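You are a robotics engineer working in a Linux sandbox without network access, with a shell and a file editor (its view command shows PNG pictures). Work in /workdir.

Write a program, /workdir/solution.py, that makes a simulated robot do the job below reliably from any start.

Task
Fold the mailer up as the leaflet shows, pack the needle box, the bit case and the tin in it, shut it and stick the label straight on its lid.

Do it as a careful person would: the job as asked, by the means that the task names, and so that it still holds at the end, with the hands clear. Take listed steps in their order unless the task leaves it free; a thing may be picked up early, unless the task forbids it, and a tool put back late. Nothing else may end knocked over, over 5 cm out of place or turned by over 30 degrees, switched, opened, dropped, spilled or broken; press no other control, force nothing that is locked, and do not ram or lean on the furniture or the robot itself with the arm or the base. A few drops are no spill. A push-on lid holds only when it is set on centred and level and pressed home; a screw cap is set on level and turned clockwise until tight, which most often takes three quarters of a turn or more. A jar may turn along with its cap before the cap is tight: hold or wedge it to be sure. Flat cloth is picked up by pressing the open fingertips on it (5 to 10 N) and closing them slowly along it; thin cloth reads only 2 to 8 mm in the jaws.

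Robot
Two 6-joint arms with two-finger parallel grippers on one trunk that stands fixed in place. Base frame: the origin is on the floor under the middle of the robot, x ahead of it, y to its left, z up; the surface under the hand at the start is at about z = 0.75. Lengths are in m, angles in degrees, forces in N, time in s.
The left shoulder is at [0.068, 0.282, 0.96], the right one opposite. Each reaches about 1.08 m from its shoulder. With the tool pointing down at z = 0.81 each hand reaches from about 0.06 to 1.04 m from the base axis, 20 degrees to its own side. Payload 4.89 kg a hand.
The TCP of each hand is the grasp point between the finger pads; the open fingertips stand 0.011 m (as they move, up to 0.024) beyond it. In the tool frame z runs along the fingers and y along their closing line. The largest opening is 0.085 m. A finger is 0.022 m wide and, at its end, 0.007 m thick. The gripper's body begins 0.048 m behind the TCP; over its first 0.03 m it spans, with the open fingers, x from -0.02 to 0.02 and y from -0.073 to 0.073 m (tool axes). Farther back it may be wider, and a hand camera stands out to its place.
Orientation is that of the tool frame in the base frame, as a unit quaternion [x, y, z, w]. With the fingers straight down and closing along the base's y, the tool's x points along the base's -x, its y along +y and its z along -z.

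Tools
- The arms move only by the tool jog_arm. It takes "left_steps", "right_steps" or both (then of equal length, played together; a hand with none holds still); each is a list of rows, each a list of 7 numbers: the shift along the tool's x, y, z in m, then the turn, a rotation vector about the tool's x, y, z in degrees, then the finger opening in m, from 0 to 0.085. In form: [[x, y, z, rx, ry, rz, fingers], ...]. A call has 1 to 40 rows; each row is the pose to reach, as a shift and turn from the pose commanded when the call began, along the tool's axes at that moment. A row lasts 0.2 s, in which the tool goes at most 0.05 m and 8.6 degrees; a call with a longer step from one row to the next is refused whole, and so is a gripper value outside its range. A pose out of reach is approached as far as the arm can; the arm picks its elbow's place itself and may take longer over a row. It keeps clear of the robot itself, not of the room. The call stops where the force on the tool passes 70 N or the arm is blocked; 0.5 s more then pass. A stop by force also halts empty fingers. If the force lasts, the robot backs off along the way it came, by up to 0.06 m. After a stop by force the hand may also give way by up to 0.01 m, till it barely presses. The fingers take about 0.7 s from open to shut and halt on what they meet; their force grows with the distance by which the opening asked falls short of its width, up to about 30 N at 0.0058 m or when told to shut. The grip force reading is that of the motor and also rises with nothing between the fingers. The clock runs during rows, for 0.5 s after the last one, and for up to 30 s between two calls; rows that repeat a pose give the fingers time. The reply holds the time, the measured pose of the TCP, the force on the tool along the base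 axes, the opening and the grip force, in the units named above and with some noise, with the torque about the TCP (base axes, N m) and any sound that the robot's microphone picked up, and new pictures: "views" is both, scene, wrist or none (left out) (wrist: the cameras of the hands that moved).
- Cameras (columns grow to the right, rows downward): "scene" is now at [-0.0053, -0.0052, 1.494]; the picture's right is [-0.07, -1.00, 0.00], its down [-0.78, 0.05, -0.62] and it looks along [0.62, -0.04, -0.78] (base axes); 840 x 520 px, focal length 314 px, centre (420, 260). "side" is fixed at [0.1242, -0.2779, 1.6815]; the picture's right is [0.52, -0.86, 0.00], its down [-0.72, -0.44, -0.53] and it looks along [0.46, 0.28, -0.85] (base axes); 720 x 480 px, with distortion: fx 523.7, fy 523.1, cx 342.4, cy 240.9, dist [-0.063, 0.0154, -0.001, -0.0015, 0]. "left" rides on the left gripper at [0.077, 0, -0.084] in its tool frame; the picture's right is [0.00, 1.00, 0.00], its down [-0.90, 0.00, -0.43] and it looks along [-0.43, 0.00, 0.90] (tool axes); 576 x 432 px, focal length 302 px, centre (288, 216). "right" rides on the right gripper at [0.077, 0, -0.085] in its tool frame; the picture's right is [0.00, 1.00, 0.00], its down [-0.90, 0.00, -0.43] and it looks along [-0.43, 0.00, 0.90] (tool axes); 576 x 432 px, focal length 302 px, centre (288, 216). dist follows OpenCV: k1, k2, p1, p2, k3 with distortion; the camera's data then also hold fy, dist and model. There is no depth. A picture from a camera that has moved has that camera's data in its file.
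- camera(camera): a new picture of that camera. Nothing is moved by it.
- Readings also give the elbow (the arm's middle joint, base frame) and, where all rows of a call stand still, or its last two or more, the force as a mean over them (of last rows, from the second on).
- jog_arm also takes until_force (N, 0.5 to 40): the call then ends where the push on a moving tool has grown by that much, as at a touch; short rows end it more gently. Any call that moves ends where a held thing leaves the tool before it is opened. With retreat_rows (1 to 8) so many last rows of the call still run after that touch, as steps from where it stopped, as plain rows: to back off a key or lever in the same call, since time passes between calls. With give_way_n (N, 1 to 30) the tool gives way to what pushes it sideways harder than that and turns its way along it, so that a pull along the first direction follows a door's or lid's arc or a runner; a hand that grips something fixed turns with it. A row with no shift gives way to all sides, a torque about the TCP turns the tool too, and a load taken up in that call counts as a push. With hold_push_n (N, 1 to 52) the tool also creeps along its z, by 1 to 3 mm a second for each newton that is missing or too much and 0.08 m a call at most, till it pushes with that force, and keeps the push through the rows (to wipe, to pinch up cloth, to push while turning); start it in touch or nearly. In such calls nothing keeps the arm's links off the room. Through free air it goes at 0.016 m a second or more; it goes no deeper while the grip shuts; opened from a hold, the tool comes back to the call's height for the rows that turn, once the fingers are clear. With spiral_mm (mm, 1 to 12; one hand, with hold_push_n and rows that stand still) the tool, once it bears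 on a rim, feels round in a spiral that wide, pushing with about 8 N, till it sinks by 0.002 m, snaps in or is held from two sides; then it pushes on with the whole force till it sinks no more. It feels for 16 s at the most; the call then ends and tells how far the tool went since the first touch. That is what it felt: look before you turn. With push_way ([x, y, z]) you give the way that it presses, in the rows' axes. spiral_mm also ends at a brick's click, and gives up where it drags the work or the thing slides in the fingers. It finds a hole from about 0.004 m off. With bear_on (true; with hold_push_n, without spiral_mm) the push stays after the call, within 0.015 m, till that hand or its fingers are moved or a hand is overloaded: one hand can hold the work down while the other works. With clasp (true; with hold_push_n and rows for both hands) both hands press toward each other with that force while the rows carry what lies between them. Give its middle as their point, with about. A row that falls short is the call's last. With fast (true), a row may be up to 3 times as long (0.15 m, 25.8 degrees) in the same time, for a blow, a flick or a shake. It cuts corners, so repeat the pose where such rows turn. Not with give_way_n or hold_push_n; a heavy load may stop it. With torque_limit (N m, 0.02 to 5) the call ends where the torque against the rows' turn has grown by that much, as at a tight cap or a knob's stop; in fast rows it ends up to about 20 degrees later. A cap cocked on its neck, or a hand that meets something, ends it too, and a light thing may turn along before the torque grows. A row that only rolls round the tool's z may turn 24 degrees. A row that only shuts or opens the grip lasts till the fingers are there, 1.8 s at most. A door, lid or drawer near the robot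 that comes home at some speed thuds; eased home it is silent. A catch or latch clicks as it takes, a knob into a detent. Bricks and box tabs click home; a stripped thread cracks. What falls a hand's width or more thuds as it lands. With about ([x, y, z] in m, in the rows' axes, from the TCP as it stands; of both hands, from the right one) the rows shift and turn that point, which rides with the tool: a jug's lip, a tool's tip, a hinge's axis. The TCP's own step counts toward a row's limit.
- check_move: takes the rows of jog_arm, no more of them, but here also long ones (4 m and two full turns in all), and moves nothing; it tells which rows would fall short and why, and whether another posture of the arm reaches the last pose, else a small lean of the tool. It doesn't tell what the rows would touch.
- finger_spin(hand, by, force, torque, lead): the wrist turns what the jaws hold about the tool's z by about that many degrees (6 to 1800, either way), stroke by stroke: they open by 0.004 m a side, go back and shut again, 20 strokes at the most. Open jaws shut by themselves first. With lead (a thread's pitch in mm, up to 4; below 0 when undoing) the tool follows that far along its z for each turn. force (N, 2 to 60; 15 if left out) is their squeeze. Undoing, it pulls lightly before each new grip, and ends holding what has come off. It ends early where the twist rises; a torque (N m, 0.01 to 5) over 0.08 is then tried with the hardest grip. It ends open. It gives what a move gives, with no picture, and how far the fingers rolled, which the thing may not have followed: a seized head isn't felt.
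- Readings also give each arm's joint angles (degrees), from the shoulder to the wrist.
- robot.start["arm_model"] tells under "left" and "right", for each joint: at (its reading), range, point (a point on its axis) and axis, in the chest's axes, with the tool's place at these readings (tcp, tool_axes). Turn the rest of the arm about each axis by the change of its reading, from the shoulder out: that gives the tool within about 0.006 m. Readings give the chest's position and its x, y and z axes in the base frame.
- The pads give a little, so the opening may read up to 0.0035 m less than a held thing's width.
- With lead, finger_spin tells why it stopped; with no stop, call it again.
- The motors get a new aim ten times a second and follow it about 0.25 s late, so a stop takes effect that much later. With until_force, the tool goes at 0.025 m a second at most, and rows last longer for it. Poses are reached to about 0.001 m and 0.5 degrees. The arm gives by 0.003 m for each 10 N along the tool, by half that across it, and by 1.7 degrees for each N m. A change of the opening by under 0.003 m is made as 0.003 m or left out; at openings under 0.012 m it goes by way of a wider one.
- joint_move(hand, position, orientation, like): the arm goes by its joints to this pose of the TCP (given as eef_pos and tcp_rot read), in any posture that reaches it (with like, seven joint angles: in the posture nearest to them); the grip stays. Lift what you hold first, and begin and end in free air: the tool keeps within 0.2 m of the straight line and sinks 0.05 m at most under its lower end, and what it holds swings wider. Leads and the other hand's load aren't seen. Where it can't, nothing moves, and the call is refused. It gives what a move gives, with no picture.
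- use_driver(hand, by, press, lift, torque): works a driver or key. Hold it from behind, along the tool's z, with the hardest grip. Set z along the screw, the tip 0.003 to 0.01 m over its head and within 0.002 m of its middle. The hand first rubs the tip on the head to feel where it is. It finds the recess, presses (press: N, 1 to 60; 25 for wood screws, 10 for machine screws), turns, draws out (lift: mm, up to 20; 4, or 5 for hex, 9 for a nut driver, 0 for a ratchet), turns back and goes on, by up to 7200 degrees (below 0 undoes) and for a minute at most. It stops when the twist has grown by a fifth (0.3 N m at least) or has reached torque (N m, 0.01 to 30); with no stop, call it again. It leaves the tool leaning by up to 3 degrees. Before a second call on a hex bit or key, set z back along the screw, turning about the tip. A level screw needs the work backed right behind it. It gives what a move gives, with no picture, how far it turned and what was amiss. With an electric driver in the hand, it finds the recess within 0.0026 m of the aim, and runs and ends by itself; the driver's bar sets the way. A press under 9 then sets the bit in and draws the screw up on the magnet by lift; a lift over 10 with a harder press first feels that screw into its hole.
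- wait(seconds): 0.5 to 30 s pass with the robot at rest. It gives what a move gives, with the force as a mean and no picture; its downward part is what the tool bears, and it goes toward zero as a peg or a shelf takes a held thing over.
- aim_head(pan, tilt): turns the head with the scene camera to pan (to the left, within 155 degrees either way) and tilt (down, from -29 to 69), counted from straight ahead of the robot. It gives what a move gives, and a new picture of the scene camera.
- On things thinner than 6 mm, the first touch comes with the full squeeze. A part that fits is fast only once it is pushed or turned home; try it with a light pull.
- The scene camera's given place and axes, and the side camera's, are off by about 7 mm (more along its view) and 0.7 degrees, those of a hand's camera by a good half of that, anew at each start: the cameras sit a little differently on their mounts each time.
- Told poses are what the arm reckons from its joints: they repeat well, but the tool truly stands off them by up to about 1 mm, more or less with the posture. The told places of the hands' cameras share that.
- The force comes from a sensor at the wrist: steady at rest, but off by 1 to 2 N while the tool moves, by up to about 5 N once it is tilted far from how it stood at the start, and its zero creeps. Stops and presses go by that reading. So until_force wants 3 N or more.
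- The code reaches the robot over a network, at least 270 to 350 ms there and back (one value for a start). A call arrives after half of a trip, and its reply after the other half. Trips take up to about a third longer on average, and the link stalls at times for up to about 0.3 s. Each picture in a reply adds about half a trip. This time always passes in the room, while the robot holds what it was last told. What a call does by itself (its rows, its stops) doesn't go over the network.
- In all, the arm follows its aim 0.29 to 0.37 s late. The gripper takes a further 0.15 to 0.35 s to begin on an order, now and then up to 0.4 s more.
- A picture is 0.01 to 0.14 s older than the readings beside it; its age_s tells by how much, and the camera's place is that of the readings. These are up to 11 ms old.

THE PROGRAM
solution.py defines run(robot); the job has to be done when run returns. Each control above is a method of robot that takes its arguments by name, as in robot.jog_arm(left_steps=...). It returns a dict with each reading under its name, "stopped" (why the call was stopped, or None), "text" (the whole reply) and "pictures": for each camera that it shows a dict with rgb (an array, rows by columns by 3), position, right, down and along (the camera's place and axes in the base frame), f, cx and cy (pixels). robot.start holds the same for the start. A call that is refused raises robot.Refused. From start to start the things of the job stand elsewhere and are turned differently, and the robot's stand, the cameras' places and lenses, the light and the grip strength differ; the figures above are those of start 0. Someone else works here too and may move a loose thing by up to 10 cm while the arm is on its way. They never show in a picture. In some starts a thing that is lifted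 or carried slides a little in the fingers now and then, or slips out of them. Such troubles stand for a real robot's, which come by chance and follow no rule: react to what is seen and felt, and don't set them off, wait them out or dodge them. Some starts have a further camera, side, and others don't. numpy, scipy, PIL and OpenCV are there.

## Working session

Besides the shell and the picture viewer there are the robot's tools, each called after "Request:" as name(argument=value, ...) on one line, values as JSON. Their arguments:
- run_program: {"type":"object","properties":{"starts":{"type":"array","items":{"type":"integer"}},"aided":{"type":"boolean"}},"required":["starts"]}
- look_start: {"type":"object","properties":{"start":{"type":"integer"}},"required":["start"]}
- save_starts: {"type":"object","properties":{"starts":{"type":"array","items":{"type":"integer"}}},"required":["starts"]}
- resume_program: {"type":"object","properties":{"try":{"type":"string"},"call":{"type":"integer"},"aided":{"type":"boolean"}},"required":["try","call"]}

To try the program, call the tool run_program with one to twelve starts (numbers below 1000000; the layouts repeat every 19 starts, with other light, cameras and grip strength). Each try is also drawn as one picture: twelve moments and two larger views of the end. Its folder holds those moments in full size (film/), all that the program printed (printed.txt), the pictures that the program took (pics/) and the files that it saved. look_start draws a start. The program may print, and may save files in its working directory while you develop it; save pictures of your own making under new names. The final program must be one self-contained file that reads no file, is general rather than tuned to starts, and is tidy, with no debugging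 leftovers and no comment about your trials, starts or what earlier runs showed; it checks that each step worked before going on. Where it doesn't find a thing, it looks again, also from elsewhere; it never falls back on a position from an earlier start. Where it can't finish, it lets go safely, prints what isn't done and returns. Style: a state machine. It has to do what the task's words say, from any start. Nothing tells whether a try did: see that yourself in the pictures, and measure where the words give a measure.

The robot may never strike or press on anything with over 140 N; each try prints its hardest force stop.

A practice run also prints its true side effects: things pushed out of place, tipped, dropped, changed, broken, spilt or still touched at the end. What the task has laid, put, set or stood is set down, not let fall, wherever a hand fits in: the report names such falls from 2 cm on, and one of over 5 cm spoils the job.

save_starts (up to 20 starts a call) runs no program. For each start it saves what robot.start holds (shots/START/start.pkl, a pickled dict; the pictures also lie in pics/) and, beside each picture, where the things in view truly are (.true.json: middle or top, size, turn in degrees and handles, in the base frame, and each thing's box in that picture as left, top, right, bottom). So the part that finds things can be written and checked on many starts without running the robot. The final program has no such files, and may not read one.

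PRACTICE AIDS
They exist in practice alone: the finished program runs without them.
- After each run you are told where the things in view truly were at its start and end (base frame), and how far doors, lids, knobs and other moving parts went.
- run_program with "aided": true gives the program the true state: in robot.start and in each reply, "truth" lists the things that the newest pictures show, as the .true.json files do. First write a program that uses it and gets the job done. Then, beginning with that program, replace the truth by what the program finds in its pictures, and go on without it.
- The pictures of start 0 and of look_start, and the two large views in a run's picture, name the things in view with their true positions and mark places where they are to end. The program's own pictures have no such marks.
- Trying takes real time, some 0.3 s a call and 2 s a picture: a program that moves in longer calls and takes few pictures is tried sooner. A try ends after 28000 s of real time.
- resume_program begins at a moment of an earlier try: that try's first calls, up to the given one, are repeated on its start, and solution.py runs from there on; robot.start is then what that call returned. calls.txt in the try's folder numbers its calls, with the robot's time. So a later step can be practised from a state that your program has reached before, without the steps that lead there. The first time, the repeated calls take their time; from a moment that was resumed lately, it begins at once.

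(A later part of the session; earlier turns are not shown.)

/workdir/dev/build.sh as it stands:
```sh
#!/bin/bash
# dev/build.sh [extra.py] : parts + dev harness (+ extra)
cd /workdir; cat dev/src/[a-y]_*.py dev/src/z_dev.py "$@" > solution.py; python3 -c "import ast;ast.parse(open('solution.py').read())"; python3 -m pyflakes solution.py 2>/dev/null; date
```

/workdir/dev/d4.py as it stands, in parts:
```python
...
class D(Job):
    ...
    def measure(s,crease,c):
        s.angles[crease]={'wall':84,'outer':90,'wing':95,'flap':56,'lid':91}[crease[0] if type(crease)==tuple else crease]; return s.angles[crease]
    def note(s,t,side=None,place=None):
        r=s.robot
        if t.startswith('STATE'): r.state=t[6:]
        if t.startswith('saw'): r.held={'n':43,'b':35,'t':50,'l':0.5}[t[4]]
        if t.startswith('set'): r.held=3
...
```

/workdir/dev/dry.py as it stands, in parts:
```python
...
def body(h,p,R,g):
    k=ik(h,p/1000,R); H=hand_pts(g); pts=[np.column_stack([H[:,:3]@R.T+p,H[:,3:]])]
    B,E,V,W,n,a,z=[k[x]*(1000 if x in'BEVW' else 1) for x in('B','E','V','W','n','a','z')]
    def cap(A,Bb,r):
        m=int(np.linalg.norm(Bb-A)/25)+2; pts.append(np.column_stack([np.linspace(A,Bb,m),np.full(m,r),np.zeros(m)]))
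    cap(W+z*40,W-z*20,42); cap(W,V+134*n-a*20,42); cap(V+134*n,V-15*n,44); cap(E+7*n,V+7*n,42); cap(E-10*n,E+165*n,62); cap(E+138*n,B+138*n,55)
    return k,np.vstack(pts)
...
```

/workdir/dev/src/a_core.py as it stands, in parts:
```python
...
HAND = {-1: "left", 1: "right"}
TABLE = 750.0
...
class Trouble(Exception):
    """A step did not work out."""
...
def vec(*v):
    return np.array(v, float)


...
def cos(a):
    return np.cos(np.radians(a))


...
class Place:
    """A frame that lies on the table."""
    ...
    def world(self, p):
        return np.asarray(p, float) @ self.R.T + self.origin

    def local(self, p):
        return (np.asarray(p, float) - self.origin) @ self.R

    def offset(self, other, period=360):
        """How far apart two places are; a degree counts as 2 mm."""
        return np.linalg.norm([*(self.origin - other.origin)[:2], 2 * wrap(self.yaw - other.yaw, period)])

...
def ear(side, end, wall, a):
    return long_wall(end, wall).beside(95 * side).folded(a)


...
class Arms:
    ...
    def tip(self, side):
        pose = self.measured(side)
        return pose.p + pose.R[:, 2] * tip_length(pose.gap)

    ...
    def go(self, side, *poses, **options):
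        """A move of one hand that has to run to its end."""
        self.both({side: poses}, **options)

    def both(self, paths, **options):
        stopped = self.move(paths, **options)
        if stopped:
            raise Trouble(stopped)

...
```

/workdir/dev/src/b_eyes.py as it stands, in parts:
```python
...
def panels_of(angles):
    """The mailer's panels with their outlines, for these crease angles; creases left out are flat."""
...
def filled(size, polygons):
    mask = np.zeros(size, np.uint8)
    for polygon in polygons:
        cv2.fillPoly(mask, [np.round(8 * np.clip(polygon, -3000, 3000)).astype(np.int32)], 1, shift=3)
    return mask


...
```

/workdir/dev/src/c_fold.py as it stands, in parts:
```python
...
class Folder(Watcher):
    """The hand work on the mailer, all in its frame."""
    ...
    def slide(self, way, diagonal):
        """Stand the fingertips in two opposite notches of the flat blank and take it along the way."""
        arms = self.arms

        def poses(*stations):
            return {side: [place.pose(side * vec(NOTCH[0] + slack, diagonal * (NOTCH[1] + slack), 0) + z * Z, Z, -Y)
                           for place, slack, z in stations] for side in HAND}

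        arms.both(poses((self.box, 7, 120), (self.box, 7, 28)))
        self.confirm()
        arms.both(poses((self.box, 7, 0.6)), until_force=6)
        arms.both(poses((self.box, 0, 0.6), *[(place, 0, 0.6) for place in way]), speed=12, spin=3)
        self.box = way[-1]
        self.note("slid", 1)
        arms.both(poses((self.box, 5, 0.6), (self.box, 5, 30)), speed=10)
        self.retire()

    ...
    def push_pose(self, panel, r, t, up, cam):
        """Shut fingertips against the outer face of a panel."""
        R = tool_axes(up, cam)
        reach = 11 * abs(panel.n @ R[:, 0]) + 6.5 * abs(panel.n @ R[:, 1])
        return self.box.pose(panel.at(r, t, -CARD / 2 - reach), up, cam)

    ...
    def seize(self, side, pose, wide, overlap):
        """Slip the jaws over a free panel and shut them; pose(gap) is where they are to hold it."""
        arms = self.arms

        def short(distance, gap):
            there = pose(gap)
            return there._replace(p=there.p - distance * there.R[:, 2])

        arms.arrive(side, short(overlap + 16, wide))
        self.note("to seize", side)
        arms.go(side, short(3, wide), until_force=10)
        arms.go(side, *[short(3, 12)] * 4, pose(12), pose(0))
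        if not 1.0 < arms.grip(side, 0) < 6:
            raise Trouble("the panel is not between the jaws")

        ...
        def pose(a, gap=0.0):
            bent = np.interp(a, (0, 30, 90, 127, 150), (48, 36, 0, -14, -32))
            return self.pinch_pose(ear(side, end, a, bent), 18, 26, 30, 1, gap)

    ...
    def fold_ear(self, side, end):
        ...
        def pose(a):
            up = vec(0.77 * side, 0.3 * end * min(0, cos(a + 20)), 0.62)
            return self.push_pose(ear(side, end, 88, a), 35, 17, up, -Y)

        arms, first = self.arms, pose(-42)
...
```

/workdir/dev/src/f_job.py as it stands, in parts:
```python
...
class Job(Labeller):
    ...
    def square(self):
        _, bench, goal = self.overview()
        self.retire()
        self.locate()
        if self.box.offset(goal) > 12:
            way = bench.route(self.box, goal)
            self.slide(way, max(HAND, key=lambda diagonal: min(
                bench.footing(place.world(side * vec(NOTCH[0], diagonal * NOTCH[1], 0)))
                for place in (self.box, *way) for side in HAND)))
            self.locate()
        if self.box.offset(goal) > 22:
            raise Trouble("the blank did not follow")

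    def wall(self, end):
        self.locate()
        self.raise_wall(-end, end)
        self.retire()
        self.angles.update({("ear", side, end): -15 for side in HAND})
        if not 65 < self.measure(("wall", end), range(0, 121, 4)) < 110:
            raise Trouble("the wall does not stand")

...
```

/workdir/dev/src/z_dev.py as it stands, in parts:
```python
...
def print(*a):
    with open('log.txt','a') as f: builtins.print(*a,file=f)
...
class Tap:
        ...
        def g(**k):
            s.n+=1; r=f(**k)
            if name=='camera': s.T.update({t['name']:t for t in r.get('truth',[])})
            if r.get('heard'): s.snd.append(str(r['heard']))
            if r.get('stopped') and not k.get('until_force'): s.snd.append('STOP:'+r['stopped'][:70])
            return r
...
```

```bash
cd /workdir && cat > dev/d6.py <<'E'
"""clearances of the ear pose"""
import sys,glob; sys.path.insert(0,'dev')
from dry import *
from scipy.spatial import cKDTree
exec(''.join(open(f).read() for f in sorted(glob.glob('/workdir/dev/src/[a-c]_*.py'))))
def cloud(parts,box):
    P=[]
    for pn,o in parts:
        o=np.array(o,np.float32); g=np.mgrid[0:200:2,-100:101:2].reshape(2,-1).T.astype(float)
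        m=filled((210,220),[o[:,::-1]+(105,2)]); g=g[m[(g[:,0]+2).astype(int),(g[:,1]+105).astype(int)]>0]
        P.append(pn.o+g[:,:1]*pn.u+g[:,1:]*pn.e)
    return cKDTree(box.world(np.vstack(P)))
f=Folder.__new__(Folder)
for bx in (480,640):
  f.box=box=Place(bx,130,-90)
  for out,yl,upz,yb,t in eval(sys.argv[1]):
    s=f'{bx} out {out} y {yl} up {upz} yb {yb} t {t}: '
    for side,end in (1,-1),(1,1),(-1,-1):
        W=[];E=[];T=[];L=[]
        for a in range(-42,169,15):
            wa=88-10*max(0,a-100)/68
            ang={('wall',1):88,('wall',-1):88,('ear',side,end):a,('wall',end):wa}
            P=panels_of(ang); k=5+(0 if side<0 else 6)
            tw=cloud([P[3],P[k+5]],box); te=cloud([P[1 if end<0 else 2],P[k+(end>0)]],box)
            up=vec(out*side,yl*end*min(0,cos(a+20))+yb*(end<0)*min(1,max(0,(90-a)/90)),upz); p=f.push_pose(ear(side,end,88,a),35,t,up,-Y)
            kk,B=body(HAND[side],p.p,p.R,0); N=B[B[:,4]==0]
            W.append((tw.query(N[:,:3])[0]-N[:,3]-1.5).min()); E.append((te.query(N[:,:3])[0]-N[:,3]-1.5).min()); T.append((N[:,2]-N[:,3]).min()-753)
            l=box.local(N[:,:3]); L.append((l[:,2]-N[:,3])[abs(l[:,0])+N[:,3]>300].min())
        s+=f' |{side:+d}{end:+d} wing {min(W):.0f} own {min(E):.0f} flat {min(T):.0f} far {min(L):.0f}'
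    print(s)
E
python3 dev/d6.py "[(.77,.3,.62,0,17),(.77,.2,.62,0,17),(.77,.1,.62,0,17),(.8,.2,.58,0,17),(.82,.15,.55,0,17),(.77,.15,.62,0,17),(.77,.15,.62,0,14)]"
```

```text
480 out 0.77 y 0.3 up 0.62 yb 0 t 17:  |+1-1 wing -0 own 0 flat 19 far 87 |+1+1 wing 11 own 0 flat 19 far 57 |-1-1 wing -0 own 0 flat 19 far 87
480 out 0.77 y 0.2 up 0.62 yb 0 t 17:  |+1-1 wing 6 own 0 flat 20 far 87 |+1+1 wing 3 own 0 flat 20 far 71 |-1-1 wing 6 own 0 flat 20 far 87
480 out 0.77 y 0.1 up 0.62 yb 0 t 17:  |+1-1 wing 14 own 0 flat 20 far 87 |+1+1 wing 1 own 0 flat 20 far 87 |-1-1 wing 14 own 0 flat 20 far 87
480 out 0.8 y 0.2 up 0.58 yb 0 t 17:  |+1-1 wing 9 own 1 flat 15 far 80 |+1+1 wing 8 own 1 flat 15 far 58 |-1-1 wing 9 own 1 flat 15 far 80
480 out 0.82 y 0.15 up 0.55 yb 0 t 17:  |+1-1 wing 16 own 2 flat 11 far 75 |+1+1 wing 10 own 2 flat 11 far 55 |-1-1 wing 16 own 2 flat 11 far 75
480 out 0.77 y 0.15 up 0.62 yb 0 t 17:  |+1-1 wing 10 own 0 flat 20 far 87 |+1+1 wing 0 own 0 flat 20 far 79 |-1-1 wing 10 own 0 flat 20 far 87
480 out 0.77 y 0.15 up 0.62 yb 0 t 14:  |+1-1 wing 11 own -0 flat 17 far 84 |+1+1 wing 2 own -0 flat 17 far 76 |-1-1 wing 11 own -0 flat 17 far 84
640 out 0.77 y 0.3 up 0.62 yb 0 t 17:  |+1-1 wing -0 own 0 flat 19 far 87 |+1+1 wing 11 own 0 flat 19 far 62 |-1-1 wing -0 own 0 flat 19 far 87
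640 out 0.77 y 0.2 up 0.62 yb 0 t 17:  |+1-1 wing 6 own 0 flat 20 far 87 |+1+1 wing 3 own 0 flat 20 far 78 |-1-1 wing 6 own 0 flat 20 far 87
640 out 0.77 y 0.1 up 0.62 yb 0 t 17:  |+1-1 wing 14 own 0 flat 20 far 87 |+1+1 wing 1 own 0 flat 20 far 87 |-1-1 wing 14 own 0 flat 20 far 87
640 out 0.8 y 0.2 up 0.58 yb 0 t 17:  |+1-1 wing 9 own 1 flat 15 far 80 |+1+1 wing 8 own 1 flat 15 far 64 |-1-1 wing 9 own 1 flat 15 far 80
640 out 0.82 y 0.15 up 0.55 yb 0 t 17:  |+1-1 wing 16 own 2 flat 11 far 75 |+1+1 wing 10 own 2 flat 11 far 63 |-1-1 wing 16 own 2 flat 11 far 75
640 out 0.77 y 0.15 up 0.62 yb 0 t 17:  |+1-1 wing 10 own 0 flat 20 far 87 |+1+1 wing 0 own 0 flat 20 far 86 |-1-1 wing 10 own 0 flat 20 far 87
640 out 0.77 y 0.15 up 0.62 yb 0 t 14:  |+1-1 wing 11 own -0 flat 17 far 84 |+1+1 wing 2 own -0 flat 17 far 83 |-1-1 wing 11 own -0 flat 17 far 84
```

```bash
cd /workdir && sed -i 's/abs(l\[:,0\])+N\[:,3\]>300/abs(l[:,0])+N[:,3]>365/; s/ear(side,end,88,a),35,t,up/ear(side,end,88,a),yb,t,up/; s/+yb\*(end<0)\*min(1,max(0,(90-a)\/90))//' dev/d6.py && python3 dev/d6.py "[(.77,.3,.62,35,17),(.77,.25,.62,35,17),(.77,.25,.62,39,17),(.77,.2,.62,39,17),(.77,.2,.62,41,15),(.78,.2,.6,39,15),(.78,.22,.6,39,16)]"
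```

```text
480 out 0.77 y 0.3 up 0.62 yb 35 t 17:  |+1-1 wing -0 own 0 flat 19 far 105 |+1+1 wing 11 own 0 flat 19 far 69 |-1-1 wing -0 own 0 flat 19 far 131
480 out 0.77 y 0.25 up 0.62 yb 35 t 17:  |+1-1 wing 3 own 0 flat 20 far 105 |+1+1 wing 8 own 0 flat 20 far 75 |-1-1 wing 3 own 0 flat 20 far 131
480 out 0.77 y 0.25 up 0.62 yb 39 t 17:  |+1-1 wing -1 own 2 flat 20 far 106 |+1+1 wing 7 own 2 flat 20 far 74 |-1-1 wing -1 own 2 flat 20 far 131
480 out 0.77 y 0.2 up 0.62 yb 39 t 17:  |+1-1 wing 3 own 2 flat 20 far 106 |+1+1 wing 2 own 2 flat 20 far 80 |-1-1 wing 3 own 2 flat 20 far 131
480 out 0.77 y 0.2 up 0.62 yb 41 t 15:  |+1-1 wing 2 own 4 flat 18 far 104 |+1+1 wing 2 own 4 flat 18 far 78 |-1-1 wing 2 own 4 flat 18 far 128
480 out 0.78 y 0.2 up 0.6 yb 39 t 15:  |+1-1 wing 5 own 3 flat 16 far 99 |+1+1 wing 4 own 3 flat 16 far 73 |-1-1 wing 5 own 3 flat 16 far 124
480 out 0.78 y 0.22 up 0.6 yb 39 t 16:  |+1-1 wing 3 own 3 flat 17 far 100 |+1+1 wing 6 own 3 flat 17 far 71 |-1-1 wing 3 own 3 flat 17 far 125
640 out 0.77 y 0.3 up 0.62 yb 35 t 17:  |+1-1 wing -0 own 0 flat 19 far 115 |+1+1 wing 11 own 0 flat 19 far 73 |-1-1 wing -0 own 0 flat 19 far 131
640 out 0.77 y 0.25 up 0.62 yb 35 t 17:  |+1-1 wing 3 own 0 flat 20 far 115 |+1+1 wing 8 own 0 flat 20 far 79 |-1-1 wing 3 own 0 flat 20 far 131
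640 out 0.77 y 0.25 up 0.62 yb 39 t 17:  |+1-1 wing -1 own 2 flat 20 far 116 |+1+1 wing 7 own 2 flat 20 far 79 |-1-1 wing -1 own 2 flat 20 far 131
640 out 0.77 y 0.2 up 0.62 yb 39 t 17:  |+1-1 wing 3 own 2 flat 20 far 116 |+1+1 wing 2 own 2 flat 20 far 86 |-1-1 wing 3 own 2 flat 20 far 131
640 out 0.77 y 0.2 up 0.62 yb 41 t 15:  |+1-1 wing 2 own 4 flat 18 far 114 |+1+1 wing 2 own 4 flat 18 far 84 |-1-1 wing 2 own 4 flat 18 far 128
640 out 0.78 y 0.2 up 0.6 yb 39 t 15:  |+1-1 wing 5 own 3 flat 16 far 109 |+1+1 wing 4 own 3 flat 16 far 78 |-1-1 wing 5 own 3 flat 16 far 124
640 out 0.78 y 0.22 up 0.6 yb 39 t 16:  |+1-1 wing 3 own 3 flat 17 far 110 |+1+1 wing 6 own 3 flat 17 far 76 |-1-1 wing 3 own 3 flat 17 far 125
```

```bash
cd /workdir && python3 - <<'E'
import re
s=open('dev/d6.py').read()
s=s.replace("yl*end*min(0,cos(a+20))","-end*np.interp(a,(yb,yb+50),(0,yl))").replace("ear(side,end,88,a),yb,t,up","ear(side,end,88,a),35,t,up").replace("for bx in (480,640)","for bx in (480,)").replace("(1,-1),(1,1),(-1,-1)","(1,-1),(1,1)").replace("wing {min(W):.0f}","wing {np.round(np.minimum(W,30)).astype(int).tolist() if end>0 else round(min(W))}")
open('dev/d6.py','w').write(s)
E
python3 dev/d6.py "[(.77,.2,.62,70,17),(.77,.2,.62,40,17),(.77,.2,.62,10,17),(.77,.2,.62,-20,17),(.77,.12,.62,90,17),(.78,.22,.61,40,16)]"
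```

```text
480 out 0.77 y 0.2 up 0.62 yb 70 t 17:  |+1-1 wing 6 own 0 flat 20 far 105 |+1+1 wing [17, 14, 12, 11, 13, 13, 15, 19, 26, 27, 24, 20, 15, 9, 3] own 0 flat 20 far 81
480 out 0.77 y 0.2 up 0.62 yb 40 t 17:  |+1-1 wing 6 own 0 flat 20 far 105 |+1+1 wing [17, 14, 12, 11, 13, 13, 17, 26, 30, 30, 25, 20, 15, 9, 3] own 0 flat 20 far 76
480 out 0.77 y 0.2 up 0.62 yb 10 t 17:  |+1-1 wing 6 own 0 flat 20 far 105 |+1+1 wing [17, 14, 12, 11, 13, 17, 25, 30, 30, 30, 25, 20, 15, 9, 3] own 0 flat 20 far 76
480 out 0.77 y 0.2 up 0.62 yb -20 t 17:  |+1-1 wing 6 own 0 flat 20 far 105 |+1+1 wing [17, 14, 10, 11, 15, 22, 28, 30, 30, 30, 25, 20, 15, 9, 3] own 0 flat 20 far 76
480 out 0.77 y 0.12 up 0.62 yb 90 t 17:  |+1-1 wing 12 own 0 flat 20 far 105 |+1+1 wing [17, 14, 12, 11, 13, 13, 15, 19, 24, 21, 21, 16, 10, 4, 0] own 0 flat 20 far 91
480 out 0.78 y 0.22 up 0.61 yb 40 t 16:  |+1-1 wing 6 own 0 flat 18 far 101 |+1+1 wing [17, 15, 13, 13, 14, 15, 19, 28, 30, 30, 28, 23, 18, 12, 7] own 0 flat 18 far 67
```

```bash
cd /workdir && python3 - <<'E'
s=open('dev/d6.py').read()
s=s.replace("35,t,up,-Y)","35,17,up,-Y+t*np.interp(a,(60,140),(0,1))*Z)")
open('dev/d6.py','w').write(s)
E
python3 dev/d6.py "[(.77,.2,.62,70,0),(.77,.2,.62,70,0.3),(.77,.2,.62,70,0.5),(.77,.15,.62,70,0.5),(.77,.2,.62,70,-.3)]"
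```

```text
480 out 0.77 y 0.2 up 0.62 yb 70 t 0:  |+1-1 wing 6 own 0 flat 20 far 105 |+1+1 wing [17, 14, 12, 11, 13, 13, 15, 19, 26, 27, 24, 20, 15, 9, 3] own 0 flat 20 far 81
480 out 0.77 y 0.2 up 0.62 yb 70 t 0.3:  |+1-1 wing 16 own 0 flat 20 far 105 |+1+1 wing [17, 14, 12, 11, 13, 13, 15, 19, 24, 27, 29, 28, 25, 20, 15] own 0 flat 20 far 81
480 out 0.77 y 0.2 up 0.62 yb 70 t 0.5:  |+1-1 wing 22 own 0 flat 20 far 105 |+1+1 wing [17, 14, 12, 11, 13, 13, 15, 19, 22, 26, 28, 29, 27, 25, 20] own 0 flat 20 far 81
480 out 0.77 y 0.15 up 0.62 yb 70 t 0.5:  |+1-1 wing 25 own 0 flat 20 far 105 |+1+1 wing [17, 14, 12, 11, 13, 13, 15, 19, 21, 24, 25, 27, 25, 23, 18] own 0 flat 20 far 87
480 out 0.77 y 0.2 up 0.62 yb 70 t -0.3:  |+1-1 wing 1 own 0 flat 20 far 105 |+1+1 wing [17, 14, 12, 11, 13, 13, 15, 20, 28, 26, 18, 15, 11, 8, 5] own 0 flat 20 far 81
```

```bash
cd /workdir && cp -r dev/src backup/src_029 && python3 - <<'E'
def sub(f,a,b):
    s=open(f).read(); assert s.count(a)==1,(f,a,s.count(a)); open(f,'w').write(s.replace(a,b))
c='dev/src/c_fold.py'; j='dev/src/f_job.py'
sub(c,'''        arms.both(poses((self.box, 7, 0.6)), until_force=6)
        arms.both(poses((self.box, 0, 0.6), *[(place, 0, 0.6) for place in way]), speed=12, spin=3)
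        self.box = way[-1]
        self.note("slid", 1)
        arms.both(poses((self.box, 5, 0.6), (self.box, 5, 30)), speed=10)
''','''        arms.both(poses((self.box, 7, 4)), until_force=6)
        arms.both(poses((self.box, 7, -2), (self.box, 7, -2)), speed=3)
        self.note("to slide", -1)
        if max(arms.tip(side)[2] for side in HAND) > TABLE + 1.2:
            raise Trouble("the fingertips are not down in the notches")
        arms.both(poses((self.box, 0, -2), *[(place, 0, -2) for place in way]), speed=7, spin=2)
        self.box = way[-1]
        self.note("slid", 1)
        arms.both(poses((self.box, 4, -2), (self.box, 4, 30)), speed=10)
''')
sub(c,'''        arms.go(side, short(3, wide), until_force=10)
        arms.go(side, *[short(3, 12)] * 4, pose(12), pose(0))
''','''        arms.go(side, short(11, wide), until_force=10)
        arms.go(side, *[short(11, 12)] * 4, short(5, 12), pose(12), pose(0))
''')
sub(c,'''            up = vec(0.77 * side, 0.3 * end * min(0, cos(a + 20)), 0.62)
            return self.push_pose(ear(side, end, 88, a), 35, 17, up, -Y)
''','''            late = np.interp(a, (65, 130), (0, 1))
            return self.push_pose(ear(side, end, 88, a), 35, 17, vec(0.77 * side, -0.18 * end * late, 0.62), 0.4 * late * Z - Y)
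''')
sub(j,'''        if self.box.offset(goal) > 12:
            way''','''        distance = self.box.offset(goal)
        if distance > 12:
            way''')
sub(j,'''        if self.box.offset(goal) > 22:
            raise Trouble("the blank did not follow")
''','''        if self.box.offset(goal) > max(22, distance - 20):
            raise Trouble("the blank did not follow")
        return "square" if self.box.offset(goal) > 22 else None
''')
sub(j,'''if not 65 < self.measure(("wall", end), range(0, 121, 4)) < 110:''','''if self.measure(("wall", end), range(0, 89, 4)) < 65:''')
E
python3 dev/d4.py 5 p 18 2>&1 | tail -50; dev/build.sh
```

```text
## 18
  [367] right side roll_side:806<side: r:card=2
  [371] right side seat_tabs:818<side: r:card=5
  [423] left side roll_side:806<side: l:card=2
  [427] left side seat_tabs:818<side: l:card=5
  end None 719 [575. 120. 750.]
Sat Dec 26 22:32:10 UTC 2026
```

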